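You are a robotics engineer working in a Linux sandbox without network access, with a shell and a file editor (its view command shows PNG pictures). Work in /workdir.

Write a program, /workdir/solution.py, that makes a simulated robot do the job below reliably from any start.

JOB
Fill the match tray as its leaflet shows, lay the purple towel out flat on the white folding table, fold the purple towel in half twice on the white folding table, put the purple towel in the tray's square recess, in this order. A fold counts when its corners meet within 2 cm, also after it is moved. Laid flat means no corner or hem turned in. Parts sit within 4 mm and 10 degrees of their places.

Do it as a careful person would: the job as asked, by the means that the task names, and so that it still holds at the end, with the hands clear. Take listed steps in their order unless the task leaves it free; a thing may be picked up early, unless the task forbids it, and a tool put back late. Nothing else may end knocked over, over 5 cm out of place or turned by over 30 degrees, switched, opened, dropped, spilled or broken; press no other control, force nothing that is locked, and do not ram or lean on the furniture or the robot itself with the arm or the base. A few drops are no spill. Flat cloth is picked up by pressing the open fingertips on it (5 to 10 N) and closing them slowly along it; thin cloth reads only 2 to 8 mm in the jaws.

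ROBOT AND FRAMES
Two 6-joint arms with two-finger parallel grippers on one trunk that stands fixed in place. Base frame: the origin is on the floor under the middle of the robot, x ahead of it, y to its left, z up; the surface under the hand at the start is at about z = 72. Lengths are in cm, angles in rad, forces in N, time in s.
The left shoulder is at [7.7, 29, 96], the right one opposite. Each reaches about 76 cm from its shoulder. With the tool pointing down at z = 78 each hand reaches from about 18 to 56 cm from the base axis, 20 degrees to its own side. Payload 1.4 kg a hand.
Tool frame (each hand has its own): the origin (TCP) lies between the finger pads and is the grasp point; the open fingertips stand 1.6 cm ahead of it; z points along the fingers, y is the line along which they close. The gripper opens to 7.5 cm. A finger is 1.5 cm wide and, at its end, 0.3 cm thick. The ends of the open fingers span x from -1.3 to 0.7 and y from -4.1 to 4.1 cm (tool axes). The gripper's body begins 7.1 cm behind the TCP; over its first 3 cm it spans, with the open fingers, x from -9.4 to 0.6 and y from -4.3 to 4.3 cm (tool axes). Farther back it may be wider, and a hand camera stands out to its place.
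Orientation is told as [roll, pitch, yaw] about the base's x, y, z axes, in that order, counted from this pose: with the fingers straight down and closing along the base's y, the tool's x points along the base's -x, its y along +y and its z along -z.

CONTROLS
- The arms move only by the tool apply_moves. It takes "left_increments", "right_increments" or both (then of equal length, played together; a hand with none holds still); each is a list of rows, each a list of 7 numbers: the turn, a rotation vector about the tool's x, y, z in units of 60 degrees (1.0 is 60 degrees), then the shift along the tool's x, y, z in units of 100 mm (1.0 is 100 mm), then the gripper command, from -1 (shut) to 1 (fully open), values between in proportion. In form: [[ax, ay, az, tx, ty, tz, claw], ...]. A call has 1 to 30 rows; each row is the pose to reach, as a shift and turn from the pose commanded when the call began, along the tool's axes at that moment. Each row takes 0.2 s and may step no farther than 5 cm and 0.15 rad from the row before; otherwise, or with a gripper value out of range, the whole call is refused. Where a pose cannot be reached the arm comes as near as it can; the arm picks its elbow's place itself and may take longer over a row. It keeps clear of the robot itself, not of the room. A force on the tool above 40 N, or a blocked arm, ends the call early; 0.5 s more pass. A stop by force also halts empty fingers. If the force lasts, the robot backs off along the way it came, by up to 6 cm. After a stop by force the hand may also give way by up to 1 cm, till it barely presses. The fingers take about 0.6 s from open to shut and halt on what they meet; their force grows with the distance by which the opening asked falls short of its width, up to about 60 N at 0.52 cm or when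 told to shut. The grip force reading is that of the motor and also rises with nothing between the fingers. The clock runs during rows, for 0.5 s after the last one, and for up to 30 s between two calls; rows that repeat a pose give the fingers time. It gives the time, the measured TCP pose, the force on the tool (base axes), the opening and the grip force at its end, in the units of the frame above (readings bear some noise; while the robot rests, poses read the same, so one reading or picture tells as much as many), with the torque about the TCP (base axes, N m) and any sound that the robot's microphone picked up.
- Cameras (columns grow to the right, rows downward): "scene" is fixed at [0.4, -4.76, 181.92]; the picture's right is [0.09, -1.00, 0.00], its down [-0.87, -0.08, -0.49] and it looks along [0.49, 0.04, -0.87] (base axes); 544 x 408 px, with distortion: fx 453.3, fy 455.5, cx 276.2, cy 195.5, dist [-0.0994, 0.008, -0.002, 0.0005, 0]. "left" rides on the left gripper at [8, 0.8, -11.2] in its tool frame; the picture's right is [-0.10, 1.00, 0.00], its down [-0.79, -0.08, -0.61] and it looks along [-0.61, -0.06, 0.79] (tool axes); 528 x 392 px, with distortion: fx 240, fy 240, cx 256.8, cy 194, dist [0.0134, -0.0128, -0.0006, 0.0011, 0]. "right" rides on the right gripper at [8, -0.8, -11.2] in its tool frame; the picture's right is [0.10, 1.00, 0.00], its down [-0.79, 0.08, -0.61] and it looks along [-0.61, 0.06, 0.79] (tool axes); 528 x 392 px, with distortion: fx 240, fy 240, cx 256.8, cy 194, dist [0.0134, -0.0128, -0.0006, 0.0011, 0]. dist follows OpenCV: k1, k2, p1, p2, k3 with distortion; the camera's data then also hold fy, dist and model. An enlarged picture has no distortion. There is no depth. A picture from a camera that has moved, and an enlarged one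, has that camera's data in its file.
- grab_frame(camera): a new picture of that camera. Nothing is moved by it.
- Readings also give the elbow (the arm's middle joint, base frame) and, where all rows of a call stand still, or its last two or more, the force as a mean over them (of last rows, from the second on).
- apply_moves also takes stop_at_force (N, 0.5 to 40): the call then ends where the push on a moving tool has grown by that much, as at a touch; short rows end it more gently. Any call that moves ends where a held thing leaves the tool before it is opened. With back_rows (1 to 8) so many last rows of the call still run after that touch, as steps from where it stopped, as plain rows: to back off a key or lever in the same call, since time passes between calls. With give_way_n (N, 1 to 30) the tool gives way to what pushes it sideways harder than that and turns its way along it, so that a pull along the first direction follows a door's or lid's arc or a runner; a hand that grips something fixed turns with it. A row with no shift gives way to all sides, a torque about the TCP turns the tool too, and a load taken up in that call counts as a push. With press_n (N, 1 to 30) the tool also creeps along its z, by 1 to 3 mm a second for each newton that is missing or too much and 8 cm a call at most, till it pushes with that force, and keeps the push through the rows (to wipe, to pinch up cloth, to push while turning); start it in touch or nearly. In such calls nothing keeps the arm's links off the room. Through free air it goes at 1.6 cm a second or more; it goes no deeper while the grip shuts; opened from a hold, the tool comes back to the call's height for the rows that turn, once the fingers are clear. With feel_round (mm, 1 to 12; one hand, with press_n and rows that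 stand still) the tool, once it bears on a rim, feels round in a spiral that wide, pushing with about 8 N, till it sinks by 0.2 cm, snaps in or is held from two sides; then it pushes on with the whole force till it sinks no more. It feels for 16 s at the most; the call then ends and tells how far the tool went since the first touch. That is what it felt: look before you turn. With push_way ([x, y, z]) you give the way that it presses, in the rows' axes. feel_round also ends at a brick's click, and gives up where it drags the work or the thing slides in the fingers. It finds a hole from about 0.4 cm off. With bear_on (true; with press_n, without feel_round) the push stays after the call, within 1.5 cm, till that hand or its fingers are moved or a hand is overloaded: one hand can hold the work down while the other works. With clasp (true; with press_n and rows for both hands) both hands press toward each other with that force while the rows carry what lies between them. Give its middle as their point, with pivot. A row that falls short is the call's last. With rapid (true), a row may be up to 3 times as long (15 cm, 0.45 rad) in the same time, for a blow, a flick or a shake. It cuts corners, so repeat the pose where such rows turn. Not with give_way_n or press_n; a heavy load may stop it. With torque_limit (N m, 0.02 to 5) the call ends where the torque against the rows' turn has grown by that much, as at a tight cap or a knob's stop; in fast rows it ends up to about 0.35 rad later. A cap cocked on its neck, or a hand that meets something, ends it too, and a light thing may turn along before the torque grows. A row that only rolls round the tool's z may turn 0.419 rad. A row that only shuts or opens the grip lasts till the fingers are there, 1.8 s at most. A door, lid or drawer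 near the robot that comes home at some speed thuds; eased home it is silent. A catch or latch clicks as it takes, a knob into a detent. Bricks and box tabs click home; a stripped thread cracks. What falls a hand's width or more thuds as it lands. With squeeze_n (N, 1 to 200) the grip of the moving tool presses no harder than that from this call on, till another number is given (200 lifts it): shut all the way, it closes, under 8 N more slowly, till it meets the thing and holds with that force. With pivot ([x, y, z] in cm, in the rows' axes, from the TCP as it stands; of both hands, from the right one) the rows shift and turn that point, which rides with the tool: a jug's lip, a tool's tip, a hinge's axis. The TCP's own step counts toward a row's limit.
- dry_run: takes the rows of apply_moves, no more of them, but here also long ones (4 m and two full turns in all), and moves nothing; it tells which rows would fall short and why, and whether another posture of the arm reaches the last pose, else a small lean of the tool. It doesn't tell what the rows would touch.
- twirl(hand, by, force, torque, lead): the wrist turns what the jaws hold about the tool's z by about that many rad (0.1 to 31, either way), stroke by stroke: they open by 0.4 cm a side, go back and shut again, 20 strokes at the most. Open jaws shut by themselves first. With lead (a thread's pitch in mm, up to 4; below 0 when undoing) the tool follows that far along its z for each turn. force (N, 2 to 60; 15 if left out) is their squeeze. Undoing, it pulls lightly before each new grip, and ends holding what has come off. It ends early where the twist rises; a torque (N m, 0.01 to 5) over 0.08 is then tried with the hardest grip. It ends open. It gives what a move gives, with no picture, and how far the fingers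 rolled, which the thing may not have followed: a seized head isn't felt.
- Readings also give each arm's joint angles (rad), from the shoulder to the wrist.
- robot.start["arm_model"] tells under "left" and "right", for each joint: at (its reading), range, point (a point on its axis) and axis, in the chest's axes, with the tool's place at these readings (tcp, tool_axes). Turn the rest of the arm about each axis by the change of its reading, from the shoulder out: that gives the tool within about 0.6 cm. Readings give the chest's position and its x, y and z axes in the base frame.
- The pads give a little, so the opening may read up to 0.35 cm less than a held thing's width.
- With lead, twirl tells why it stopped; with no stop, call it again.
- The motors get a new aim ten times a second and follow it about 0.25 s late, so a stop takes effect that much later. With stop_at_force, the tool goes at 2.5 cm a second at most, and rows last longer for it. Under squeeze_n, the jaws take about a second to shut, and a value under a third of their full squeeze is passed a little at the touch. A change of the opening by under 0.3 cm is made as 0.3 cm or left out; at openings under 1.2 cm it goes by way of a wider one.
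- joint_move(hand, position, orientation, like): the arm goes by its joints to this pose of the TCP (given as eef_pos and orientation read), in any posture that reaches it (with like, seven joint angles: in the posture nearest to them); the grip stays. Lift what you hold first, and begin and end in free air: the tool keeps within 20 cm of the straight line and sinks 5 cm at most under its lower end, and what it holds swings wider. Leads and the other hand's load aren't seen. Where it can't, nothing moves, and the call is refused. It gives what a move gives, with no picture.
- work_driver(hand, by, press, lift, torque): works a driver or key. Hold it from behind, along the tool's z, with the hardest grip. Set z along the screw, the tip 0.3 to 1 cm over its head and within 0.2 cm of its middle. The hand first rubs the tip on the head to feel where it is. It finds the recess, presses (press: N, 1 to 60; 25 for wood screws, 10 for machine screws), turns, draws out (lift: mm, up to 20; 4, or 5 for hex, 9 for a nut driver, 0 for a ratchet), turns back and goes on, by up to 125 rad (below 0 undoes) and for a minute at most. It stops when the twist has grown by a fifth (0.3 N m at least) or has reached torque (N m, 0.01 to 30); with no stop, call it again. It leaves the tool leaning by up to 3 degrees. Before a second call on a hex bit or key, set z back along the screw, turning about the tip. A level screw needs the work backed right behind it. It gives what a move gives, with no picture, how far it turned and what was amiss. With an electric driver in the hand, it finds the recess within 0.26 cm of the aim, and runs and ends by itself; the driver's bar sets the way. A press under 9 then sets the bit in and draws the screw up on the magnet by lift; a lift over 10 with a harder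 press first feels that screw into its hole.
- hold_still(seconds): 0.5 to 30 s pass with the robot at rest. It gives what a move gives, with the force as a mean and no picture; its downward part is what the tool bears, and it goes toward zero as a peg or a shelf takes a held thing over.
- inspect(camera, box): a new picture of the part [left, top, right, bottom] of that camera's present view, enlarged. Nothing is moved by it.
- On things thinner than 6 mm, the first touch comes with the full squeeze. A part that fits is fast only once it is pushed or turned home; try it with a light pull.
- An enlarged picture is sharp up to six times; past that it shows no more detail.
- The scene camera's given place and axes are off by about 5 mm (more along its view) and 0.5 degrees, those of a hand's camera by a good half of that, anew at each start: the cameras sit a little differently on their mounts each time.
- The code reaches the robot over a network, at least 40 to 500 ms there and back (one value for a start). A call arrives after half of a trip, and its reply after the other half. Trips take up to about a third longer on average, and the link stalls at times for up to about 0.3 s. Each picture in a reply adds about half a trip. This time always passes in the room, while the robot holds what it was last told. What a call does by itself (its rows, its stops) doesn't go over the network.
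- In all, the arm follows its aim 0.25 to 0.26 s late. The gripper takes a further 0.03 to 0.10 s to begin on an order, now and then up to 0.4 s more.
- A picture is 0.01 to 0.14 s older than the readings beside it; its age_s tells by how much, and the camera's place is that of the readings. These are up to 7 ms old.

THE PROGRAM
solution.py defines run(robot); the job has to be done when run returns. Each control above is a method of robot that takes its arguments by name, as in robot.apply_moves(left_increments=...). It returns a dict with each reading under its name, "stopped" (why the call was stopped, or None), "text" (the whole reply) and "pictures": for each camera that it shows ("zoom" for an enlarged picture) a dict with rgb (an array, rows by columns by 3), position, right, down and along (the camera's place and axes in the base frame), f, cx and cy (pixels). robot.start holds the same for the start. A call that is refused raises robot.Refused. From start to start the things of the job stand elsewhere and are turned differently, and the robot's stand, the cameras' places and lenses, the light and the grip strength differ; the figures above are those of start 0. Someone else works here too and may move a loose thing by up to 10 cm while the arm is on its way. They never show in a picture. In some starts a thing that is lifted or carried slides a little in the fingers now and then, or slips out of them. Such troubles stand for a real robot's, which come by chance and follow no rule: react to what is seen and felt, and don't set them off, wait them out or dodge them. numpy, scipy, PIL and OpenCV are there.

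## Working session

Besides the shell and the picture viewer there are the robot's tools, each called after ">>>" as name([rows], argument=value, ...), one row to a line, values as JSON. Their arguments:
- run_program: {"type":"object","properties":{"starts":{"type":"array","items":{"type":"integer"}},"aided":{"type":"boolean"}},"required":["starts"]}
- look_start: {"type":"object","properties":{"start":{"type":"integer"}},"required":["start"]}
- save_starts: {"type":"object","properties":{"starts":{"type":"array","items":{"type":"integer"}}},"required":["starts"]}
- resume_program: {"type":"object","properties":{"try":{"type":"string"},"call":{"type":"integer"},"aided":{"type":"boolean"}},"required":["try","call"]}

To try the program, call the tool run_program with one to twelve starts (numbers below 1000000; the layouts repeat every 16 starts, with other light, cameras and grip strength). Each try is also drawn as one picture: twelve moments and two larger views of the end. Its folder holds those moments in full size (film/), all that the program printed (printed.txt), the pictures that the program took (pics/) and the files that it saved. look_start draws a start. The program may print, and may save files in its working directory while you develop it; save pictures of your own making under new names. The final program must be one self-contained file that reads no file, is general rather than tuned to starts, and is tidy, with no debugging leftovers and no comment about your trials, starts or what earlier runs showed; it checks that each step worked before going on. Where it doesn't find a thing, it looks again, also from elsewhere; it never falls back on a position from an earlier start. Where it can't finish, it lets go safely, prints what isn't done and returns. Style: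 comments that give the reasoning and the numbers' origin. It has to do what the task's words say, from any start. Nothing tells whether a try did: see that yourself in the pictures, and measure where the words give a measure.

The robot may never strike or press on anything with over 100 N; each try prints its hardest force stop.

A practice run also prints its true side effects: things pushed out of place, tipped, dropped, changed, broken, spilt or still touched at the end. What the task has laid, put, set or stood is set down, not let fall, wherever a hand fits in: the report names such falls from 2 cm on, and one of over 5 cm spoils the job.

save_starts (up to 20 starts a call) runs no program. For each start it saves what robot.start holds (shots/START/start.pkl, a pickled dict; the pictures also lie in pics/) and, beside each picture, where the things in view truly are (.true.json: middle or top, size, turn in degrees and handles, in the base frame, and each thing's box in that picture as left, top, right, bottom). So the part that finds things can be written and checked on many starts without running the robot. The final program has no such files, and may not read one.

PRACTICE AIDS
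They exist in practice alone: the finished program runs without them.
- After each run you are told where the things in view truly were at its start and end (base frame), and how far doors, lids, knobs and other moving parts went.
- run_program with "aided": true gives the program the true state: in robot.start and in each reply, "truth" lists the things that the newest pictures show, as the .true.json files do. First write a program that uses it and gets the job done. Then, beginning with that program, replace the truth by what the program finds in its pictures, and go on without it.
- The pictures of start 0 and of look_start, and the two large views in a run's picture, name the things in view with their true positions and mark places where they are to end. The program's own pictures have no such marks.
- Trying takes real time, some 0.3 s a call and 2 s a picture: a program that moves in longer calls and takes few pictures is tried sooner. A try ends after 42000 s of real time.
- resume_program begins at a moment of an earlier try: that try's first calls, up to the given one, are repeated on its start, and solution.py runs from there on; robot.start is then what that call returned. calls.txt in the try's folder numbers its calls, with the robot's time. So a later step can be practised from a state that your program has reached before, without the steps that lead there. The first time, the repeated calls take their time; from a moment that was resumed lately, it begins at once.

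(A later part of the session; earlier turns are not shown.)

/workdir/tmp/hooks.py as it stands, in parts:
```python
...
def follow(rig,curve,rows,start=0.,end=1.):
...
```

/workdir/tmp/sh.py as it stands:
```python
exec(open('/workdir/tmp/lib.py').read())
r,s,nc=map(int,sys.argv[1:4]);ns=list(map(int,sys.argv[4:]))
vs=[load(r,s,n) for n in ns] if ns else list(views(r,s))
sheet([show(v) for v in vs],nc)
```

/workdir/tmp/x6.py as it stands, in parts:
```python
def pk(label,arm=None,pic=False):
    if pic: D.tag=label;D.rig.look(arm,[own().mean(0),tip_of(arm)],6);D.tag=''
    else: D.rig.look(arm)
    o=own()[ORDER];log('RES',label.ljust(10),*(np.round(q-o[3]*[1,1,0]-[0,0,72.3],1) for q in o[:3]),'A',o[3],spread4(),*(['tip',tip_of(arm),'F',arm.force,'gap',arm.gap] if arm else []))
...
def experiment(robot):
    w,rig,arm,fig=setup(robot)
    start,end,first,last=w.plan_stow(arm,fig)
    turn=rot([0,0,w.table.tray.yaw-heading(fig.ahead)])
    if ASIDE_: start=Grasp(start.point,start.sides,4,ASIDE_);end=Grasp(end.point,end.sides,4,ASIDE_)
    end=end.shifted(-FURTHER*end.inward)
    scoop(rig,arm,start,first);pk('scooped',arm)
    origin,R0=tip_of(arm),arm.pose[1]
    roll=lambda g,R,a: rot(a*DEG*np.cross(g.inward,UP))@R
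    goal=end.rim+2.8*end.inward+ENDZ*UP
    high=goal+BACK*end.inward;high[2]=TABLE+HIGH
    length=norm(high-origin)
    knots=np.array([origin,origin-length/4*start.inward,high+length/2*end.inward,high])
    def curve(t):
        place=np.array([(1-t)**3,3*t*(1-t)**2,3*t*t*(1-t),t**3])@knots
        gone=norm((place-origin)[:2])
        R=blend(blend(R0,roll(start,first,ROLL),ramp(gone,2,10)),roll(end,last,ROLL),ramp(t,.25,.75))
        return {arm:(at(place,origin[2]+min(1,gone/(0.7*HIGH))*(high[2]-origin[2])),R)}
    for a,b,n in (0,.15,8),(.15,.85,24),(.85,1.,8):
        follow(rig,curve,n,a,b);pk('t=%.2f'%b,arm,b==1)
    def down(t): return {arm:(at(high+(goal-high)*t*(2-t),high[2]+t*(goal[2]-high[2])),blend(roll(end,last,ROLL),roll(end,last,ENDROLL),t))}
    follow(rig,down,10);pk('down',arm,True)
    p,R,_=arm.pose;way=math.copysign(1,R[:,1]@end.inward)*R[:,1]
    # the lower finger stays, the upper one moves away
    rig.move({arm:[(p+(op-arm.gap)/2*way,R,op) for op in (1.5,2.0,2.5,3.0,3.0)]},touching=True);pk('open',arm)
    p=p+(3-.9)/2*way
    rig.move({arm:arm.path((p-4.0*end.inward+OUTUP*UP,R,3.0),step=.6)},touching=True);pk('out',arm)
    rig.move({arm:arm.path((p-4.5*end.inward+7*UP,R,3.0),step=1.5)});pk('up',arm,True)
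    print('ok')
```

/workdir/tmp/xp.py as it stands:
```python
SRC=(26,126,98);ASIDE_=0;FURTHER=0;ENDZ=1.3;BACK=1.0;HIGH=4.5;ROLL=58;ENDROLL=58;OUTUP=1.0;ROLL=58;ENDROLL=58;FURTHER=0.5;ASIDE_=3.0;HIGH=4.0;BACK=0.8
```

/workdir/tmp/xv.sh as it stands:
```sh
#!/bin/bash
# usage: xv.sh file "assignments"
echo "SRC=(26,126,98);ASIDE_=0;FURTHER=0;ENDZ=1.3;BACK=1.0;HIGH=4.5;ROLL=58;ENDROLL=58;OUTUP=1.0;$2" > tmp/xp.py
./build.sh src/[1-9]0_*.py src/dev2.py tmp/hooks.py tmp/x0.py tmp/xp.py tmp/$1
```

```bash
cd /workdir && python3 - <<'E'
s=open('tmp/x6.py').read()
s=s.replace("""    follow(rig,down,10);pk('down',arm,True)
""","""    for a,b in (0,.3),(.3,.55),(.55,.8),(.8,1.): follow(rig,down,4,a,b);pk('down %.2f'%b,arm,True)
""")
s=s.replace("for a,b,n in (0,.15,8),(.15,.85,24),(.85,1.,8):","for a,b,n in (0,.15,8),(.15,1.,30):")
open('tmp/x6.py','w').write(s)
E
tmp/xv.sh x6.py "ROLL=30;ENDROLL=30;FURTHER=-0.2;ASIDE_=3.5;HIGH=8.5;BACK=2.0;ENDZ=2.2"
```

```text
(no output)
```

>>> resume_program(try="026_start126", call=370, aided=true)

```text
start 126: the program ran to its end; ended at 646 s after 31 calls; force stops 0; side effects: none; picture: runs/036_start126/film.png
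truly, at the start (base frame, cm): red match ball middle [25.8, -6.2, 75.8], turned -91.0 degrees; yellow match ball middle [31.8, 10.3, 75.1], turned 172.0 degrees; white match ball middle [41.8, -6.6, 75.8], turned -91.0 degrees; blue match chalk middle [36.6, 1.8, 73.3], turned 53.0 degrees; green match chalk middle [28.7, -13.5, 73.3], turned -35.0 degrees; sand shot timer middle [51.8, -15.1, 74.5], turned 147.0 degrees; capped tip pick middle [41.8, 6.4, 74.1], turned -138.0 degrees; round tip shaper middle [22.9, -15.4, 73.5], turned -80.0 degrees; purple towel middle [59.9, -3.4, 73.9], its own corners [[53.7, -4.0, 72.3], [58.5, -11.6, 72.3], [62.0, -11.4, 72.9], [65.7, 10.0, 72.8]], 39% lying open; white folding table top [54.0, 30.0, 72.0], turned -90.0 degrees; tray's square recess top [33.0, -29.9, 72.4], turned -90.0 degrees; black ball rest middle [33.8, -6.4, 72.6], turned -91.0 degrees; wooden match tray middle [39.5, -29.9, 72.9], turned -90.0 degrees
truly, at the end (base frame, cm): red match ball middle [46.3, -29.9, 75.9], turned 150.0 degrees; yellow match ball middle [46.3, -36.9, 75.9], turned 52.0 degrees; white match ball middle [46.3, -22.9, 75.9], turned -106.0 degrees; blue match chalk middle [53.3, -21.4, 73.7], turned 0.0 degrees; green match chalk middle [53.3, -25.8, 73.7], turned 0.0 degrees; sand shot timer middle [53.4, -30.1, 74.9], turned 89.0 degrees; capped tip pick middle [53.3, -34.1, 74.5], turned 114.0 degrees; round tip shaper middle [53.2, -38.3, 73.9], turned 115.0 degrees; purple towel middle [32.5, -30.5, 73.7], its own corners [[25.5, -25.6, 74.5], [26.5, -23.9, 73.6], [27.1, -24.2, 73.2], [26.2, -24.9, 72.7]], 28% lying open; white folding table top [54.0, 30.0, 72.0], turned -90.0 degrees; tray's square recess top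 [33.0, -29.9, 72.4], turned -90.0 degrees; wooden match tray middle [39.5, -29.9, 72.9], turned -90.0 degrees; green t-shirt middle [36.9, 62.0, 75.5], its own corners (two of the hem, then the upper outer ends) [[28.8, 62.5, 72.2], [36.4, 64.3, 72.1], [38.5, 52.2, 72.1], [30.8, 69.3, 72.3]], the middle of its top edge [46.1, 56.7, 72.2], 17% lying open; black ball rest middle [33.8, -6.4, 72.6], turned -91.0 degrees
ok
```

```bash
cd /workdir; grep -h -A8 -E "Traceback" $(ls -d runs/*/ | tail -1)dev.txt; grep -E "RES|tilt" $(ls -d runs/*/ | tail -1)dev.txt | cut -c20-; python3 tmp/sh.py 36 126 3 6 7 8 9 10 13
```

```text
S start      [-0.4 -0.6  1.8] [0.4 0.8 0.8] [1.  0.1 0.5] A [30.  27.1 72.3] maxH 1.61 max3 2.03
S scooped    [-0.6 -0.7  1.8] [0.5 0.8 0.8] [1.  0.1 0.5] A [30.5 28.  72.3] maxH 1.86 max3 2.21 tip [32.65 17.48 73.06] F [-0.8  -1.17  3.33] gap 0.73
S t=0.15     [-0.8 -0.7  1.8] [0.3 0.8 0.8] [0.9 0.2 0.5] A [28.7 19.4 72.3] maxH 1.92 max3 2.32 tip [31.91 12.09 80.06] F [ 0.7 -0.2 -1.8] gap 0.73
S t=1.00     [-0.6 -0.2  2.2] [0.2 1.2 1.2] [0.9 0.9 0.8] A [ 26.2 -25.   72.7] maxH 1.86 max3 2.33 tip [ 30.21 -31.38  80.57] F [-0.1  0.8 -0.6] gap 0.73
S down 0.30  [-0.7 -0.6  2.1] [0.2 1.  1.3] [0.9 0.7 0.9] A [ 26.2 -24.9  72.7] maxH 2.06 max3 2.39 tip [ 30.17 -32.33  78.92] F [0.5 0.3 0.7] gap 0.73
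S down 0.55  [-0.7 -0.6  2.2] [0.3 1.1 1.3] [0.9 0.8 0.9] A [ 26.2 -25.   72.7] maxH 2.13 max3 2.49 tip [ 30.22 -32.87  77.48] F [-0.4 -0.4  0.2] gap 0.73
ES down 0.80  [-0.7 -0.7  2.2] [0.3 1.1 1.3] [0.9 0.8 0.9] A [ 26.2 -25.   72.7] maxH 2.19 max3 2.55 tip [ 30.12 -33.23  75.93] F [-1.1  0.7 -0.1] gap 0.73
ES down 1.00  [-0.7 -0.7  2.2] [0.3 1.  1.3] [0.9 0.8 0.9] A [ 26.2 -25.   72.7] maxH 2.19 max3 2.55 tip [ 30.06 -33.31  74.9 ] F [-0.4 -0.8  3.4] gap 0.73
ES open       [-0.7 -0.7  2.2] [0.3 1.1 1.3] [0.9 0.8 0.9] A [ 26.2 -25.   72.7] maxH 2.19 max3 2.55 tip [ 30.11 -32.38  75.41] F [-0.2 -0.2 -0.1] gap 3.04
ES out        [-0.7 -0.7  2.2] [0.3 1.  1.3] [0.9 0.7 0.9] A [ 26.2 -24.9  72.7] maxH 2.13 max3 2.49 tip [ 30.22 -36.36  76.35] F [-0.6  0.8  0.1] gap 3.04
ES up         [-0.7 -0.7  2.2] [0.3 1.  1.3] [0.9 0.7 0.9] A [ 26.2 -24.9  72.7] maxH 2.13 max3 2.49 tip [ 30.1  -36.91  82.34] F [-0.1  1.6 -2. ] gap 3.04
```

View /workdir/tmp/a.png

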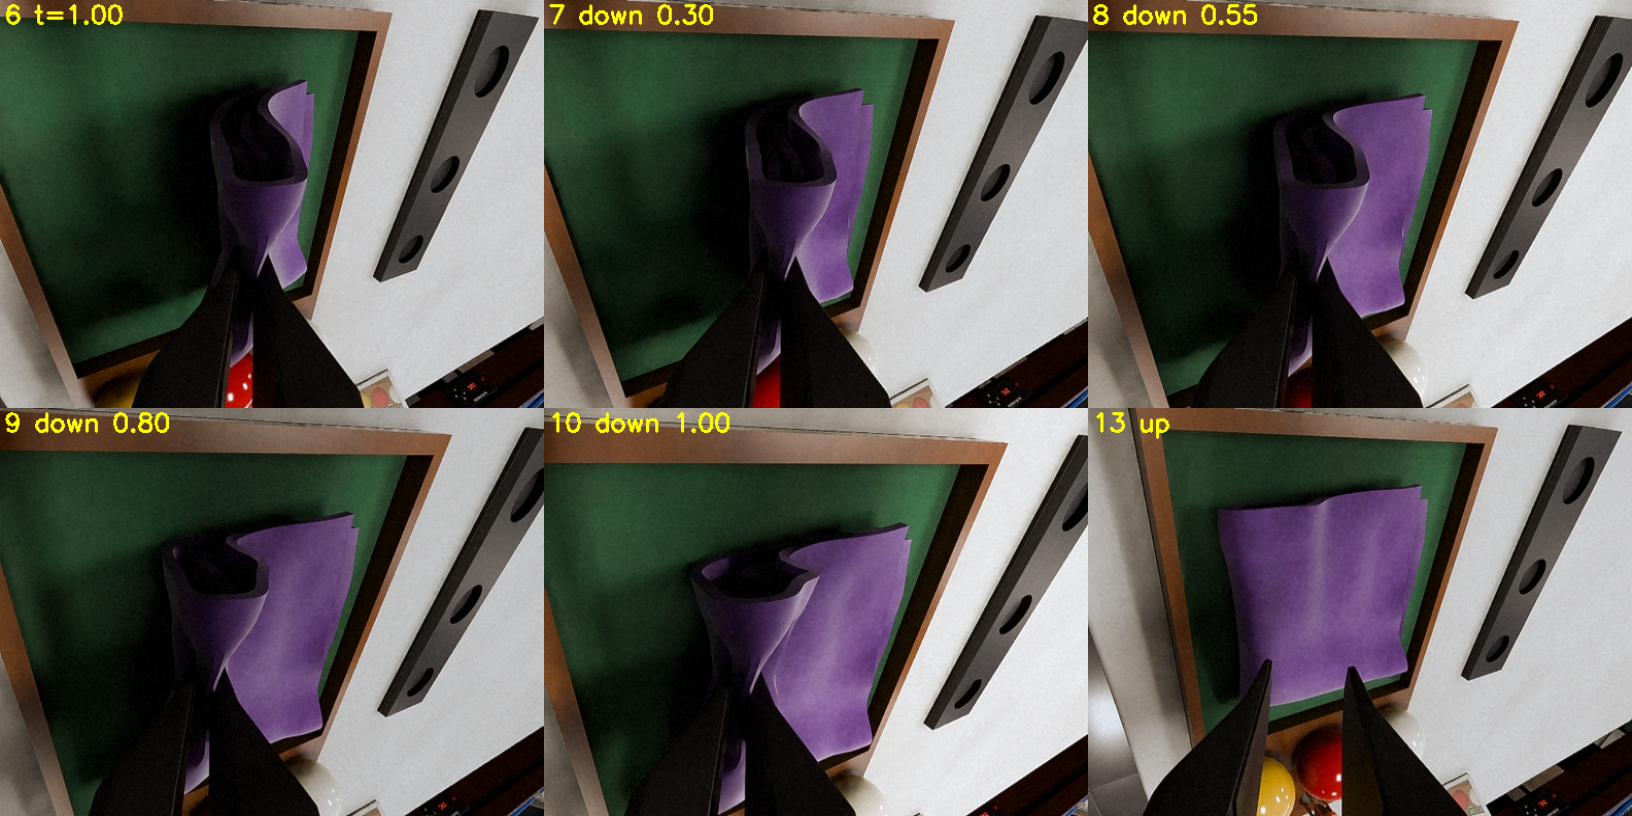

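```bash
cd /workdir && sed -i 's/(goal-high)\*t\*(2-t)/(goal-high)*t*t/; s/for a,b in (0,.3),(.3,.55),(.55,.8),(.8,1.): follow(rig,down,4/for a,b in (0,.5),(.5,1.): follow(rig,down,5/' tmp/x6.py && tmp/xv.sh x6.py "ROLL=30;ENDROLL=35;FURTHER=-0.2;ASIDE_=1.7;HIGH=8.5;BACK=1.8;ENDZ=2.4"
```

```text
(no output)
```

>>> resume_program(try="026_start126", call=370, aided=true)

```text
start 126: the program ran to its end; ended at 645 s after 28 calls; force stops 0; side effects: none; picture: runs/037_start126/film.png
truly, at the start (base frame, cm): red match ball middle [25.8, -6.2, 75.8], turned -91.0 degrees; yellow match ball middle [31.8, 10.3, 75.1], turned 172.0 degrees; white match ball middle [41.8, -6.6, 75.8], turned -91.0 degrees; blue match chalk middle [36.6, 1.8, 73.3], turned 53.0 degrees; green match chalk middle [28.7, -13.5, 73.3], turned -35.0 degrees; sand shot timer middle [51.8, -15.1, 74.5], turned 147.0 degrees; capped tip pick middle [41.8, 6.4, 74.1], turned -138.0 degrees; round tip shaper middle [22.9, -15.4, 73.5], turned -80.0 degrees; purple towel middle [59.9, -3.4, 73.9], its own corners [[53.7, -4.0, 72.3], [58.5, -11.6, 72.3], [62.0, -11.4, 72.9], [65.7, 10.0, 72.8]], 39% lying open; white folding table top [54.0, 30.0, 72.0], turned -90.0 degrees; tray's square recess top [33.0, -29.9, 72.4], turned -90.0 degrees; black ball rest middle [33.8, -6.4, 72.6], turned -91.0 degrees; wooden match tray middle [39.5, -29.9, 72.9], turned -90.0 degrees
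truly, at the end (base frame, cm): red match ball middle [46.3, -29.9, 75.9], turned 150.0 degrees; yellow match ball middle [46.3, -36.9, 75.9], turned 52.0 degrees; white match ball middle [46.3, -22.9, 75.9], turned -106.0 degrees; blue match chalk middle [53.3, -21.4, 73.7], turned 0.0 degrees; green match chalk middle [53.3, -25.8, 73.7], turned 0.0 degrees; sand shot timer middle [53.4, -30.1, 74.9], turned 89.0 degrees; capped tip pick middle [53.3, -34.1, 74.5], turned 114.0 degrees; round tip shaper middle [53.2, -38.3, 73.9], turned 115.0 degrees; purple towel middle [32.3, -28.8, 73.7], its own corners [[24.7, -24.8, 74.4], [25.4, -23.1, 73.5], [26.5, -22.7, 73.2], [25.6, -23.4, 72.7]], 26% lying open; white folding table top [54.0, 30.0, 72.0], turned -90.0 degrees; tray's square recess top [33.0, -29.9, 72.4], turned -90.0 degrees; wooden match tray middle [39.5, -29.9, 72.9], turned -90.0 degrees; green t-shirt middle [36.9, 62.0, 75.5], its own corners (two of the hem, then the upper outer ends) [[28.8, 62.5, 72.2], [36.4, 64.3, 72.1], [38.5, 52.2, 72.1], [30.8, 69.3, 72.3]], the middle of its top edge [46.1, 56.7, 72.2], 17% lying open; black ball rest middle [33.8, -6.4, 72.6], turned -91.0 degrees
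ok
```

```bash
cd /workdir; grep -h -A8 -E "Traceback" $(ls -d runs/*/ | tail -1)dev.txt; grep -E "RES|tilt" $(ls -d runs/*/ | tail -1)dev.txt | cut -c20-; python3 tmp/sh.py 37 126 3 6 8 11
```

```text
S start      [-0.4 -0.6  1.8] [0.4 0.8 0.8] [1.  0.1 0.5] A [30.  27.1 72.3] maxH 1.61 max3 2.03
S scooped    [-1.1 -1.2  1.8] [0.2 0.4 0.9] [1.  0.1 0.6] A [31.  28.4 72.3] maxH 2.47 max3 2.75 tip [30.98 17.85 73.47] F [ 0.07 -0.98  1.43] gap 0.73
S t=0.15     [-1.3 -1.3  2.6] [-0.5 -0.2  1.1] [1.  0.3 0.5] A [28.5 20.  72.3] maxH 2.80 max3 3.50 tip [30.52 12.93 81.32] F [-0.3  0.1 -1.8] gap 0.73
S t=1.00     [-0.9 -1.3  2.5] [-0.3  0.2  1.2] [0.9 0.9 0.9] A [ 25.6 -23.5  72.7] maxH 2.84 max3 3.26 tip [ 28.75 -31.04  80.08] F [-1.2  1.   0.4] gap 0.7
S down 0.50  [-0.9 -1.7  2.1] [-0.3  0.1  1.2] [0.9 0.9 0.9] A [ 25.6 -23.5  72.7] maxH 3.16 max3 3.38 tip [ 28.78 -31.56  77.36] F [-0.5 -0.6  0.5] gap 0.7
S down 1.00  [-0.9 -1.5  2.1] [-0.2  0.2  1.2] [0.9 0.9 0.9] A [ 25.6 -23.5  72.7] maxH 3.00 max3 3.23 tip [ 28.91 -32.61  74.68] F [-1.3  1.2  3.1] gap 0.7
ES open       [-0.9 -1.5  2.1] [-0.2  0.2  1.2] [0.9 0.7 0.9] A [ 25.6 -23.4  72.7] maxH 2.84 max3 3.09 tip [ 29.41 -31.06  74.95] F [ 0.  -1.3  0.2] gap 3.01
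ES out        [-0.9 -1.4  2.1] [-0.2  0.3  1.2] [0.9 0.7 0.9] A [ 25.6 -23.4  72.7] maxH 2.77 max3 3.01 tip [ 29.44 -35.11  75.61] F [-0.3  0.   0.2] gap 3.01
ES up         [-0.9 -1.4  2.1] [-0.2  0.3  1.2] [0.9 0.7 0.9] A [ 25.6 -23.4  72.7] maxH 2.77 max3 3.01 tip [ 29.38 -35.82  81.7 ] F [ 0.1 -0.3 -1.5] gap 3.01
```

View /workdir/tmp/a.png

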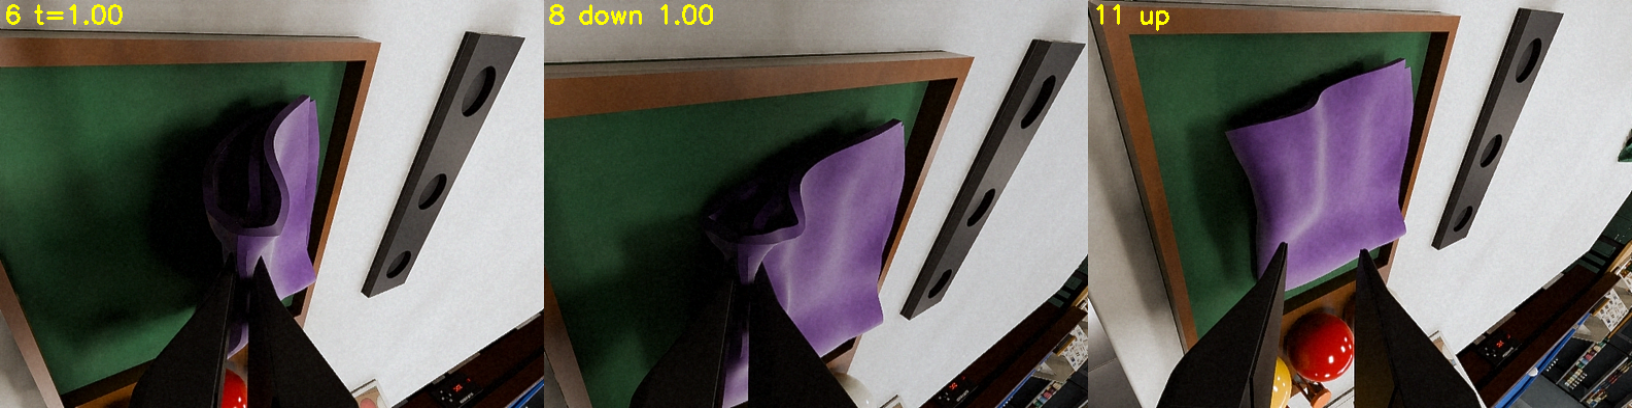

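```bash
cd /workdir && tmp/xv.sh x6.py "ROLL=30;ENDROLL=35;FURTHER=-0.2;ASIDE_=5.2;HIGH=9.0;BACK=2.0;ENDZ=2.4"
```

```text
(no output)
```

>>> resume_program(try="026_start126", call=370, aided=true)

```text
start 126: the program ran to its end; ended at 643 s after 27 calls; force stops 0; side effects: none; picture: runs/038_start126/film.png
truly, at the start (base frame, cm): red match ball middle [25.8, -6.2, 75.8], turned -91.0 degrees; yellow match ball middle [31.8, 10.3, 75.1], turned 172.0 degrees; white match ball middle [41.8, -6.6, 75.8], turned -91.0 degrees; blue match chalk middle [36.6, 1.8, 73.3], turned 53.0 degrees; green match chalk middle [28.7, -13.5, 73.3], turned -35.0 degrees; sand shot timer middle [51.8, -15.1, 74.5], turned 147.0 degrees; capped tip pick middle [41.8, 6.4, 74.1], turned -138.0 degrees; round tip shaper middle [22.9, -15.4, 73.5], turned -80.0 degrees; purple towel middle [59.9, -3.4, 73.9], its own corners [[53.7, -4.0, 72.3], [58.5, -11.6, 72.3], [62.0, -11.4, 72.9], [65.7, 10.0, 72.8]], 39% lying open; white folding table top [54.0, 30.0, 72.0], turned -90.0 degrees; tray's square recess top [33.0, -29.9, 72.4], turned -90.0 degrees; black ball rest middle [33.8, -6.4, 72.6], turned -91.0 degrees; wooden match tray middle [39.5, -29.9, 72.9], turned -90.0 degrees
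truly, at the end (base frame, cm): red match ball middle [46.3, -29.9, 75.9], turned 150.0 degrees; yellow match ball middle [46.3, -36.9, 75.9], turned 52.0 degrees; white match ball middle [46.3, -22.9, 75.9], turned -106.0 degrees; blue match chalk middle [53.3, -21.4, 73.7], turned 0.0 degrees; green match chalk middle [53.3, -25.8, 73.7], turned 0.0 degrees; sand shot timer middle [53.4, -30.1, 74.9], turned 89.0 degrees; capped tip pick middle [53.3, -34.1, 74.5], turned 114.0 degrees; round tip shaper middle [53.2, -38.3, 73.9], turned 115.0 degrees; purple towel middle [33.0, -31.1, 73.7], its own corners [[25.9, -26.6, 74.5], [27.0, -24.5, 73.7], [27.5, -24.7, 73.2], [26.7, -25.2, 72.7]], 27% lying open; white folding table top [54.0, 30.0, 72.0], turned -90.0 degrees; tray's square recess top [33.0, -29.9, 72.4], turned -90.0 degrees; wooden match tray middle [39.5, -29.9, 72.9], turned -90.0 degrees; green t-shirt middle [36.9, 62.0, 75.5], its own corners (two of the hem, then the upper outer ends) [[28.8, 62.5, 72.2], [36.4, 64.3, 72.1], [38.5, 52.2, 72.1], [30.8, 69.3, 72.3]], the middle of its top edge [46.1, 56.7, 72.2], 17% lying open; black ball rest middle [33.8, -6.4, 72.6], turned -91.0 degrees
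ok
```

```bash
cd /workdir; grep -h -A8 -E "Traceback" $(ls -d runs/*/ | tail -1)dev.txt; grep -E "RES|tilt" $(ls -d runs/*/ | tail -1)dev.txt | cut -c20-
```

```text
S start      [-0.4 -0.6  1.8] [0.4 0.8 0.8] [1.  0.1 0.5] A [30.  27.1 72.3] maxH 1.61 max3 2.03
S scooped    [-0.4 -0.5  1.8] [0.5 0.9 0.8] [1.  0.2 0.5] A [30.  27.7 72.3] maxH 1.66 max3 2.03 tip [34.35 17.32 73.08] F [-0.86 -1.74  3.96] gap 0.77
S t=0.15     [-0.7 -0.8  1.7] [0.3 0.9 0.8] [0.9 0.3 0.5] A [28.8 19.2 72.3] maxH 1.97 max3 2.28 tip [33.66 11.98 80.11] F [ 0.9  0.7 -0.6] gap 0.73
S t=1.00     [-0.8 -0.9  2.3] [0.2 1.  1.2] [0.9 0.6 0.9] A [ 26.7 -25.2  72.7] maxH 2.27 max3 2.66 tip [ 31.97 -31.45  81.07] F [-1.4  0.8  0.4] gap 0.73
S down 0.50  [-0.8 -1.4  2.2] [0.3 0.7 1.4] [0.8 0.5 0.9] A [ 26.7 -25.2  72.7] maxH 2.48 max3 2.80 tip [ 31.88 -32.02  77.92] F [-0.9 -0.3  0.1] gap 0.73
S down 1.00  [-0.8 -1.4  2.2] [0.3 0.7 1.4] [0.8 0.5 0.9] A [ 26.7 -25.2  72.7] maxH 2.48 max3 2.80 tip [ 32.02 -33.72  74.94] F [-0.2 -0.2  1.5] gap 0.73
ES open       [-0.8 -1.4  2.2] [0.3 0.7 1.4] [0.8 0.5 0.9] A [ 26.7 -25.2  72.7] maxH 2.48 max3 2.80 tip [ 32.05 -32.8   75.6 ] F [-1.1  0.8  0.1] gap 3.04
ES out        [-0.8 -1.4  2.2] [0.3 0.7 1.4] [0.8 0.5 0.9] A [ 26.7 -25.2  72.7] maxH 2.48 max3 2.80 tip [ 32.04 -36.77  76.44] F [-0.6  0.9  1. ] gap 3.04
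ES up         [-0.8 -1.4  2.2] [0.3 0.7 1.4] [0.8 0.5 0.9] A [ 26.7 -25.2  72.7] maxH 2.48 max3 2.80 tip [ 31.96 -37.24  82.46] F [ 0.9  0.8 -0.5] gap 3.04
```

```bash
cd /workdir && cat src/10_base.py | sed -n 1,227p
```

```text
"""Fill the match tray, lay the towel flat, fold it twice and put it in the tray's recess.

Lengths are in cm and angles in rad, in the base frame. The program first calibrates both arms and all three
cameras on the empty tray. After that it finds every thing afresh before it touches it, and looks at the result
of every step.
"""
import copy
import functools
import heapq
import itertools
import math

import cv2
import numpy as np
from scipy.ndimage import gaussian_filter1d, minimum_filter1d
from scipy.optimize import least_squares
from scipy.spatial.distance import cdist
from scipy.spatial.transform import Rotation

TABLE = 72.0                        # height of the table top, as the task gives it
UP = np.array([0.0, 0.0, 1.0])
DOWN = np.diag([-1.0, 1.0, -1.0])   # the tool's axes with the fingers straight down
SIDES = ('left', 'right')
DEG = math.pi / 180


class Trouble(Exception):
    """A step did not work out; the text says which."""


# ---------------------------------------------------------------------------------------------------- geometry

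def norm(v):
    return float(np.linalg.norm(v))


def unit(v):
    return np.asarray(v, float) / max(norm(v), 1e-9)


def wrap(angle, period=2 * math.pi):
    return (angle + period / 2) % period - period / 2


def rot(vector):
    return cv2.Rodrigues(np.array(vector, float))[0]


def rotvec(matrix):
    return Rotation.from_matrix(matrix).as_rotvec()


def at(point, z):
    """The point moved to the height z."""
    return np.array([point[0], point[1], z], float)


def heading(v):
    return math.atan2(v[1], v[0])


def toward(angle):
    return np.array([math.cos(angle), math.sin(angle), 0.0])


def attitude(yaw, tilt=0.0):
    """Tool axes with the jaws level, the fingers leaning by tilt from straight down toward the heading yaw."""
    return rot([0, 0, yaw]) @ rot([0, -tilt, 0]) @ DOWN


def hand_yaw(R):
    return heading(R[:, 1]) - math.pi / 2


# -------------------------------------------------------------------------------------------------- kinematics
# The lengths and ranges are those of robot.start["arm_model"], put into closed form: turret, shoulder, elbow,
# wrist pitch, wrist swing and roll. The TCP lies HAND_OFFSET beside the roll axis.

SHOULDER = {'left': np.array([6.0, 30.0, 96.0]), 'right': np.array([6.0, -30.0, 96.0])}
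TURRET, UPPER, FORE, FORE_BEND, WRIST, HAND, HAND_OFFSET = 2.0, 26.4, 25.23, 0.2403, 7.4, 16.63, 4.4
LIMITS = np.array([[-2.5, 2.5], [-1.535, 2.059], [0.035, 3.054], [-1.535, 1.535], [-1.535, 1.535], [-2.059, 2.059]])


def solve(side, p, R):
    """The joint angles for a tool pose, and how far the arm is stretched (1 is straight)."""
    x, z = R[:, 0], R[:, 2]
    w = p - HAND_OFFSET * x - HAND * z - SHOULDER[side]
    turret = math.atan2(w[1], w[0])
    c, s = math.cos(turret), math.sin(turret)
    pitch = math.atan2(z[0] * c + z[1] * s, z[2]) % (2 * math.pi)
    swing = math.asin(max(-1.0, min(1.0, z[1] * c - z[0] * s)))
    r = w[0] * c + w[1] * s - TURRET - WRIST * math.sin(pitch)
    h = w[2] - WRIST * math.cos(pitch)
    d = math.hypot(r, h)
    bend = math.acos(max(-1.0, min(1.0, (d * d - UPPER ** 2 - FORE ** 2) / (2 * UPPER * FORE))))
    shoulder = math.atan2(r, h) - math.atan2(FORE * math.sin(bend), UPPER + FORE * math.cos(bend))
    elbow = bend + FORE_BEND
    axis = np.array([c * math.cos(pitch), s * math.cos(pitch), -math.sin(pitch)])
    roll = math.atan2(-(axis @ R[:, 1]), axis @ x)
    return np.array([turret, shoulder, elbow, wrap(pitch - shoulder - elbow), swing, roll]), d / (UPPER + FORE)


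def skeleton(side, q):
    """Shoulder, elbow, wrist, the root of the hand and the TCP as points, and the tool's axes."""
    out = toward(q[0])
    points = [SHOULDER[side] + TURRET * out]
    for length, angle in (UPPER, q[1]), (FORE, q[1] + q[2] - FORE_BEND), (WRIST, q[1] + q[2] + q[3]):
        points.append(points[-1] + length * (out * math.sin(angle) + UP * math.cos(angle)))
    R = rot([0, 0, q[0]]) @ rot([0, q[1] + q[2] + q[3], 0]) @ rot([-q[4], 0, 0]) @ rot([0, 0, q[5]])
    return np.array(points + [points[-1] + HAND * R[:, 2] + HAND_OFFSET * R[:, 0]]), R


def forward(side, q):
    points, R = skeleton(side, q)
    return points[-1], R


def ease(t):
    return 0.3 * t + 0.7 * t * t * (3 - 2 * t)


def glide(start, end, step=3.0, rows=1):
    """Rows (place, axes, opening) along the straight line between two such poses, eased at both ends.

    step is the mean travel in a row of 0.2 s; the ease makes the fastest row 1.35 times as long.
    """
    turn = rotvec(start[1].T @ end[1])
    n = max(rows, math.ceil(norm(end[0] - start[0]) / step), math.ceil(norm(turn) / min(0.095, step / 15)))
    return [(start[0] + t * (end[0] - start[0]), start[1] @ rot(t * turn), start[2] + t * (end[2] - start[2]))
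            for t in ease(np.arange(1, n + 1) / n)]


# ---------------------------------------------------------------------------------------------------- pictures

def table_white(rgb):
    """The colour of the white table in a picture, which is the largest bright grey thing in it."""
    pixels = rgb.reshape(-1, 3).astype(np.float32)
    low, high = pixels.min(1), pixels.max(1)
    return np.median(pixels[(low >= np.percentile(low, 80)) & (high - low < 0.3 * high)], 0)


def sample(image, pixels, outside=0.0):
    """The image's values at pixel positions of any shape."""
    flat = np.asarray(pixels, np.float32).reshape(-1, 2)
    count = len(flat)
    grid = np.resize(flat, (count // 1000 + 1, 1000, 2))    # remap takes no more than 32767 columns
    values = cv2.remap(image, grid[..., 0], grid[..., 1], cv2.INTER_LINEAR, borderValue=(outside,) * 3)
    return values.reshape((-1,) + image.shape[2:])[:count].reshape(np.shape(pixels)[:-1] + image.shape[2:])


def ramp(values, low, high):
    return np.clip((values - low) / (high - low), 0, 1)


class View:
    """A picture, scaled so that the table is white (1, 1, 1), with the place c and the axes R of its camera."""

    def __init__(self, picture, white):
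        self.rgb = picture['rgb'].astype(np.float32) / white
        self.size = np.array(self.rgb.shape[1::-1])
        self.c = np.array(picture['position'], float)
        u, _, v = np.linalg.svd(np.array([picture['right'], picture['down'], picture['along']], float).T)
        self.R = u @ v
        self.f = float(picture['f'])
        self.K = np.array([[self.f, 0, picture['cx']], [0, picture.get('fy', self.f), picture['cy']], [0, 0, 1.0]])
        self.dist = np.array(picture.get('dist', np.zeros(5)), float)
        self.smooth = cv2.GaussianBlur(self.rgb, (0, 0), 0.7)
        self.hsv = cv2.cvtColor(self.smooth, cv2.COLOR_RGB2HSV)
        self.hidden = np.zeros(self.rgb.shape[:2], np.uint8)    # where the robot itself is in the way

    def moved(self, change):
        """The same picture, its camera turned by change[:3] and shifted by change[3:]."""
        other = copy.copy(self)
        other.R, other.c = rot(change[:3]) @ self.R, self.c + change[3:6]
        return other

    def project(self, points):
        q = (np.asarray(points, float) - self.c) @ self.R
        depth = np.maximum(q[..., 2], 0.5)
        x, y = q[..., 0] / depth, q[..., 1] / depth
        if self.dist.any():
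            k1, k2, p1, p2, k3 = self.dist
            r2 = np.minimum(x * x + y * y, 2.2)     # outside the picture the lens polynomial folds back
            g = 1 + r2 * (k1 + r2 * (k2 + r2 * k3))
            x, y = x * g + 2 * p1 * x * y + p2 * (r2 + 2 * x * x), y * g + p1 * (r2 + 2 * y * y) + 2 * p2 * x * y
        return np.stack([self.K[0, 0] * x + self.K[0, 2], self.K[1, 1] * y + self.K[1, 2]], -1)

    def rays(self, pixels):
        pixels = np.asarray(pixels, float)
        flat = cv2.undistortPoints(pixels.reshape(-1, 1, 2).copy(), self.K, self.dist)[:, 0]
        rays = np.c_[flat, np.ones(len(flat))] @ self.R.T
        return (rays / np.linalg.norm(rays, axis=1, keepdims=True)).reshape(pixels.shape[:-1] + (3,))

    def on_plane(self, pixels, z):
        rays = self.rays(pixels)
        return self.c + rays * ((z - self.c[2]) / np.minimum(rays[..., 2], -1e-3))[..., None]

    def shows(self, pixels, margin=3):
        return ((pixels >= margin) & (pixels <= self.size - 1 - margin)).all(-1)

    def scale(self, point):
        """Pixels per cm at a point."""
        return self.f / max((np.asarray(point) - self.c) @ self.R[:, 2], 1.0)

    def tint(self, hue, spread, saturation, value=0.15):
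        """0 to 1 for each pixel: its hue is within spread of hue (degrees), and it is that vivid and bright."""
        h, s, v = cv2.split(self.hsv)
        return (ramp(abs(wrap(h - hue, 360)), spread + 2, spread - 2) * ramp(s, saturation - 0.06, saturation + 0.06)
                * ramp(v, value - 0.04, value + 0.04)).astype(np.float32)


class Chart:
    """A square grid on a level plane, to look at pictures from straight above. Rows go along x, columns along y."""

    def __init__(self, low, high, cell):
        self.low, self.cell = np.array(low[:2], float), cell
        axes = [np.arange(low[i], high[i], cell) for i in (0, 1)]
        self.xy = np.stack(np.meshgrid(*axes, indexing='ij'), -1)

    def draw(self, view, image, z, outside=0.0):
        return sample(image, view.project(np.dstack([self.xy, np.full(self.xy.shape[:2], z)])), outside)

    def pixels(self, points):
        return ((np.asarray(points)[..., :2] - self.low) / self.cell)[..., ::-1]

    def places(self, pixels):
        return np.asarray(pixels, float)[..., ::-1] * self.cell + self.low
```

```bash
cd /workdir && cat src/20_rig.py
```

```text
# ------------------------------------------------------------------------------------------------------ the rig

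OPEN = 7.5
# Friction holds a joint until its command leads the reading by this much, going down and going up
# (measured with small steps of each joint; the values are kept up to date as the arm moves).
DEAD_BAND = np.array([[-4.5, -16.0, -9.0, -9.0, -9.0, -6.0], [4.5, 11.5, 7.0, 8.0, 9.0, 6.0]]) / 1000
STIFFNESS = np.array([60.0, 61.0, 60.0, 19.0, 19.0, 19.0])     # N m per rad of lead, from pressing on the table
# Against its readings each arm's mount is pitched up, and its joints sag by as much. The readings are true at one
# pose, with the fingers down and this far from the shoulder. All three were measured with pictures and touches.
MOUNT, SAG, TRUE_AT = rot([0, -1.4 * DEG, 0]), np.array([0, 1.25, 0.4, -0.4, 0, 0]) * DEG, np.array([34.0, 0.0, -2.0])
# The outline of an open finger in the tool's axes, measured on enlarged side views of the gripper:
# z, the least and the greatest x, and the thickness there.
FINGER = np.array([[1.6, -0.45, 0.65, 0.3], [-1.0, -2.9, 0.7, 0.8], [-3.0, -4.8, 0.75, 1.5], [-4.2, -6.3, 0.8, 1.9],
                   [-5.3, -9.5, 0.8, 2.2], [-6.3, -9.5, 0.8, 2.3]])
TIP = FINGER[0, 0]


def finger_corners(opening, sign):
    return np.array([[x, sign * (opening / 2 + y), z] for z, x0, x1, thick in FINGER for x in (x0, x1)
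                     for y in (0, thick)])


class Arm:
    """One arm. Its poses are true ones: the readings plus the joint offsets and the shift found by calibration."""

    def __init__(self, side, start):
        self.side = side
        self.trim(SAG, 0.0)
        self.band = DEAD_BAND.copy()
        self.opening = OPEN
        self.take(start)
        self.picture = start['pictures'][side]
        self.white = table_white(self.picture['rgb'])
        view = View(self.picture, self.white)
        p, R = self.command = forward(side, self.read)
        self.eye, self.eye_axes = self.given_eye = (view.c - p) @ R, R.T @ view.R
        self.command_known = False

    def take(self, reply):
        """Keeps a reply's readings. The tool's pose has more digits than the joint angles, so they come from it."""
        R = Rotation.from_euler('xyz', reply[self.side + '_orientation']).as_matrix() @ DOWN
        self.read = solve(self.side, np.array(reply[self.side + '_eef_pos'], float), R)[0]
        self.gap = float(reply[self.side + '_finger_gap'])
        self.force = np.array(reply.get(self.side + '_mean force', reply[self.side + '_ft_force']), float)

    def trim(self, offset, error):
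        """Sets the joints' offsets, and the shift that leaves only this error where the readings are true."""
        home = SHOULDER[self.side] + TRUE_AT
        self.offset = offset
        self.shift = home + error - MOUNT @ forward(self.side, solve(self.side, home, DOWN)[0] + offset)[0]

    def skeleton(self, read):
        points, R = skeleton(self.side, read + self.offset)
        return points @ MOUNT.T + self.shift, MOUNT @ R

    def pose_at(self, read):
        points, R = self.skeleton(read)
        return points[-1], R

    def joints(self, p, R):
        """What the joints read at a true pose, and how far the arm is stretched there."""
        q, stretch = solve(self.side, (p - self.shift) @ MOUNT, MOUNT.T @ R)
        return q - self.offset, stretch

    @property
    def pose(self):
        return (*self.pose_at(self.read), self.opening)

    def slack(self, p, R):
        """How far (rad) a pose is from the nearest joint limit or from the straight arm; below 0 it is out of reach."""
        q, stretch = self.joints(p, R)
        return min((q - LIMITS[:, 0]).min(), (LIMITS[:, 1] - q).min(), (0.995 - stretch) * 8)

    def eased(self, p, R):
        """The axes R, with the fingers leaning outward as much more as the wrist's range and the arm's length need."""
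        for _ in range(25):
            q, stretch = self.joints(p, R)
            excess = max((q[3] - LIMITS[3, 1] + 0.03) / 3, (stretch - 0.993) * 2)
            if excess < 3e-4:
                break
            R = rot(min(excess, 0.1) * toward(q[0] - math.pi / 2)) @ R
        return R

    def pushing(self, p, R, force):
        """The pose to ask for so that the tool, stopped at (p, R), pushes with this force. The joints are springs."""
        q = self.joints(p, R)[0]
        levers = np.array([self.pose_at(q + 1e-4 * joint)[0] - self.pose_at(q)[0] for joint in np.eye(6)]) / 1e-2
        return self.pose_at(q + levers @ force / STIFFNESS)

    def path(self, *stops, step=3.0, rows=1):
        """Rows from the present pose through the stops, each (place, axes) or (place, axes, opening)."""
        result = [self.pose]
        for stop in stops:
            result += glide(result[-1], (np.asarray(stop[0], float), *stop[1:], result[-1][2])[:3], step, rows)
        return result[1:]

    def swing(self, p, R, opening=None, start=None):
        """Rows to a pose with all joints turning evenly, for long ways through free air."""
        start = start or self.pose
        q0, q1 = (self.joints(place, self.eased(place, axes))[0] for place, axes in (start[:2], (p, R)))
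        coarse = [self.pose_at(q0 + t * (q1 - q0)) for t in np.linspace(0, 1, 7)]
        n = math.ceil(sum(max(norm(b[0] - a[0]) / 3.4, norm(rotvec(a[1].T @ b[1])) / 0.1)
                          for a, b in zip(coarse, coarse[1:]))) + 1
        poses = [self.pose_at(q0 + ease(t) * (q1 - q0)) for t in np.arange(1, n + 1) / n]
        floor = min(start[0][2], p[2])
        return [(at(place, max(place[2], floor)), axes, start[2] if opening is None else opening) for place, axes in poses]

    def commands(self, rows):
        """The poses to command for these rows: each joint leads by its dead band in the way that it turns."""
        low, high = self.band
        lead = np.clip(solve(self.side, *self.command)[0] - self.read, low, high)
        before, result = self.read, []
        for p, R, opening in rows:
            q = self.joints(p, self.eased(p, R))[0]
            lead = np.clip(lead + (q - before) / 0.003 * (high - low), low, high)
            result.append((*forward(self.side, np.clip(q + lead, *(0.995 * LIMITS.T))), opening))
            before = q
        return result

    def learn(self, before):
        """After a free move, what a joint still lags behind its command is the edge of its dead band."""
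        lead = solve(self.side, *self.command)[0] - self.read
        for j, moved in enumerate(self.read - before):
            edge = int(moved > 0)
            if 0.003 < abs(moved) < 0.12 and abs(lead[j] - self.band[edge, j]) < 0.008:
                self.band[edge, j] += 0.35 * (lead[j] - self.band[edge, j])

    def camera(self, p, R, view=None):
        """A view (by default a blank one) with its camera where it is when the tool has this pose."""
        view = copy.copy(view or View(self.picture, self.white))
        view.c, view.R = p + R @ self.eye, R @ self.eye_axes
        return view

    def finger_mask(self, view, grow=0.15):
        """Where the fingers and the gripper's body cover a picture of this hand, with a margin of grow cm."""
        mask = np.zeros(view.rgb.shape[:2], np.uint8)
        local = self.camera(np.zeros(3), np.eye(3), view)
        body = np.array(list(itertools.product((-9.5, 0.9), (-6.5, 6.5), (-6.0, -9.0))))
        pieces = [finger_corners(self.gap, sign)[i:i + 8] for sign in (-1, 1) for i in range(0, 20, 4)]
        for corners in pieces + [body]:
            cv2.fillConvexPoly(mask, cv2.convexHull(np.round(local.project(corners)).astype(np.int32)), 1)
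        size = 2 * round(grow * local.scale(np.zeros(3))) + 1
        return cv2.dilate(mask, np.ones((size, size), np.uint8))


class Rig:
    """The robot: two arms and three cameras."""

    def __init__(self, robot):
        self.robot = robot
        self.arms = {side: Arm(side, robot.start) for side in SIDES}
        picture = robot.start['pictures']['scene']
        self.white = table_white(picture['rgb'])
        self.scene = View(picture, self.white)

    def take(self, reply):
        for arm in self.arms.values():
            arm.take(reply)
        return reply

    def move(self, paths, touching=False, **options):
        """Plays the rows of one or both arms, {arm: rows}. Returns why it stopped early, or None."""
        count = max(len(rows) for rows in paths.values())
        tracks = {arm: [(*arm.command, arm.opening)] + arm.commands(rows + rows[-1:] * (count - len(rows)))
                  for arm, rows in paths.items()}
        i = 1
        while i < len(next(iter(tracks.values()))):
            # The lead can make a row longer than the 5 cm and 0.15 rad allowed; such rows are halved.
            if any(norm(t[i][0] - t[i - 1][0]) > 4.9 or norm(rotvec(t[i][1].T @ t[i - 1][1])) > 0.135
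                   for t in tracks.values()):
                for track in tracks.values():
                    track.insert(i, halfway(track[i - 1], track[i]))
            else:
                i += 1
        before = {arm: arm.read for arm in paths}
        done = 1
        while done < i:
            # A call ends after 30 rows, or at 1.4 rad from its start, where turn vectors begin to overstate a step.
            end = done + 1
            while end < min(i, done + 30) and all(norm(rotvec(t[done - 1][1].T @ t[end][1])) < 1.4
                                                  for t in tracks.values()):
                end += 1
            stopped = self.play({arm: track[done:end] for arm, track in tracks.items()}, touching, options)
            if stopped:
                return stopped
            done = end
        if not touching:
            for arm in paths:
                arm.learn(before[arm])
        return None

    def play(self, tracks, touching, options):
        for arm, track in tracks.items():
            p0, R0 = arm.command
            options = {**options, arm.side + '_increments': [
                [*map(float, rotvec(R0.T @ R) / (60 * DEG)), *map(float, (p - p0) @ R0 / 10),
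                 float(np.clip(2 * opening / OPEN - 1, -1, 1))] for p, R, opening in track]}
        stopped = self.take(self.robot.apply_moves(**options))['stopped']
        for arm, track in tracks.items():
            arm.command, arm.opening = track[-1][:2], track[-1][2]
            if not touching and abs(solve(arm.side, *arm.command)[0] - arm.read).max() > 0.08:
                stopped = stopped or 'fell short'
        for arm in tracks:
            if stopped:
                # The robot has changed the commanded pose by itself; it lies near the reading.
                arm.command, arm.command_known = forward(arm.side, arm.read + arm.band.mean(0)), False
        return stopped

    def renew(self, arm):
        """Makes the commanded pose known exactly, by commanding the present one outright. For free air only."""
        if not arm.command_known:
            p, R = forward(arm.side, arm.read)
            angles = Rotation.from_matrix(R @ DOWN).as_euler('xyz')
            try:
                self.take(self.robot.joint_move(hand=arm.side, position=p.tolist(), orientation=angles.tolist()))
            except self.robot.Refused:
                return
            arm.command, arm.command_known = (p, R), True

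    def settle(self, arm, p, R, within=0.15, tries=2):
        """Trims the last millimetres that friction has left."""
        for _ in range(tries):
            now = arm.pose
            if norm(now[0] - p) < within and norm(rotvec(now[1].T @ R)) < 0.02:
                break
            self.move({arm: arm.path((p, R), step=0.6, rows=2)})

    def look(self, arm=None, around=None, margin=0.0):
        """A new picture of a hand's camera, or of the scene camera; enlarged around some points if they are given."""
        name = arm.side if arm else 'scene'
        whole = arm.camera(*arm.pose[:2]) if arm else self.scene
        box = None
        if around is not None:
            pixels = np.clip(whole.project(np.reshape(around, (-1, 3))), 0, whole.size)
            grow = margin * whole.scale(np.reshape(around, (-1, 3)).mean(0))
            # Enlarging adds detail up to six times; the box gets the picture's own shape and stays inside it.
            half = max(((np.ptp(pixels, axis=0) / 2 + grow) / whole.size).max(), 0.5 / 6) * whole.size
            if half[0] < 0.42 * whole.size[0]:
                middle = np.clip((pixels.min(0) + pixels.max(0)) / 2, half, whole.size - half)
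                box = [int(round(value)) for value in (*(middle - half), *(middle + half))]
        if box:
            picture = self.robot.inspect(camera=name, box=box)['pictures']['zoom']
        else:
            picture = self.robot.grab_frame(camera=name)['pictures'][name]
        view = View(picture, arm.white if arm else self.white)
        if arm:
            # An arm may still be settling when its move has ended, so the picture's own reading counts.
            R = view.R @ arm.given_eye[1].T
            arm.read = solve(arm.side, view.c - R @ arm.given_eye[0], R)[0]
            whole = arm.camera(*arm.pose[:2], view)
        view.c, view.R = whole.c, whole.R
        view.hidden = arm.finger_mask(view) if arm else self.arms_mask(view)
        return view

    def arms_mask(self, view, postures=None):
        """Where the arms cover a scene picture, drawn as rows of balls that hold links, motors and hand cameras."""
        mask = np.zeros(view.rgb.shape[:2], np.uint8)
        for arm, read in (postures or {arm: arm.read for arm in self.arms.values()}).items():
            points, R = arm.skeleton(read)
            tcp = points[-1]
            links = [(points[0] - 10 * UP, points[0], 4.5), (points[0], points[1], 5.0), (points[1], points[2], 6.0),
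                     (points[2], points[3], 6.0), (points[3], tcp + R @ [-4.4, 0, -8], 4.0),
                     (tcp + R @ [-4.4, 0, -5], tcp + R @ [-4.4, 0, -8], 7.0), (tcp + R @ [0, 4, 1], tcp + R @ [0, -4, 1], 1.5),
                     (tcp + R @ [-4.4, 0, -12.5], tcp + R @ [8.8, 0, -12.1], 2.0)]
            for a, b, radius in links:
                beads = np.linspace(a, b, 2 + int(2 * norm(b - a) / radius))
                for bead, pixel in zip(beads, np.clip(view.project(beads), -9000, 9000).astype(int).tolist()):
                    if unit(bead - view.c) @ view.R[:, 2] > 0.4:
                        cv2.circle(mask, pixel, int(min(radius * view.scale(bead), 2000)) + 1, 1, -1)
        return mask

    def park(self, *arms, clear=None):
        """Swings arms out to their own sides; given points, to where they hide the least of the ground between them."""
        paths = {}
        for arm in arms:
            yaws = np.array([70, 40, 5, 120] if clear is not None else [70]) * DEG * (1 if arm.side == 'left' else -1)
            poses = [(at(SHOULDER[arm.side] + 26 * toward(yaw), 97.0), attitude(yaw, 10 * DEG)) for yaw in yaws]
            if clear is not None:
                ground = np.zeros(self.scene.rgb.shape[:2], np.uint8)
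                cv2.fillConvexPoly(ground, cv2.convexHull(self.scene.project(clear).astype(np.int32)), 1)
                poses.sort(key=lambda pose: round(
                    20 * (ground & self.arms_mask(self.scene, {arm: arm.joints(*pose)[0]})).sum()
                    / max(ground.sum(), 1)))
            if norm(poses[0][0] - arm.pose[0]) > 2:
                paths[arm] = self.over(arm, *poses[0])
        if paths:
            self.move(in_turns(paths)[1])

    def over(self, arm, p, R, opening=None, height=85.0):
        """Rows that rise to a height above everything on the table, swing across and come straight down to a pose."""
        def aloft(place, axes):
            stops = [place + max(0.0, height - place[2]) * way_up(axes)]
            if stops[0][0] < 32 and stops[0][2] < 92:
                stops.append(np.array([32, *stops[0][1:]]))     # the hand turns only where it can't meet the shelf
            return stops

        start, p = arm.pose, np.asarray(p, float)
        if norm((p - start[0])[:2]) < 3 and norm(rotvec(R.T @ start[1])) < 0.2:
            return arm.path((p, R, start[2] if opening is None else opening))
        rows = arm.path(*[(stop, start[1]) for stop in aloft(*start[:2]) if norm(stop - start[0]) > 1])
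        *down, top = [p] + [stop for stop in aloft(p, R) if norm(stop - p) > 0.5]
        rows += arm.swing(top, R, opening, rows[-1] if rows else None)
        for stop in reversed(down):
            rows += glide(rows[-1], (stop, R, rows[-1][2]), 2.5, 2)
        return rows

    def go(self, arm, p, R, opening=None, height=85.0):
        """Takes one arm to a pose by way of free air, after parking the other one."""
        self.park(*(other for other in self.arms.values() if other is not arm))
        self.renew(arm)
        return self.move({arm: self.over(arm, p, R, opening, height)})

    def grip(self, openings, rows=1, **options):
        """Moves only the fingers, {arm: opening}."""
        return self.play({arm: [(*arm.command, opening)] * rows for arm, opening in openings.items()}, True, options)


def way_up(R):
    """The step for each cm of rise: straight up, but out from under the shelf if the fingers lean toward the robot."""
    return np.array([max(0.0, R[0, 2] / R[2, 2]), 0.0, 1.0])


def halfway(a, b):
    return (a[0] + b[0]) / 2, a[1] @ rot(rotvec(a[1].T @ b[1]) / 2), b[2]
```

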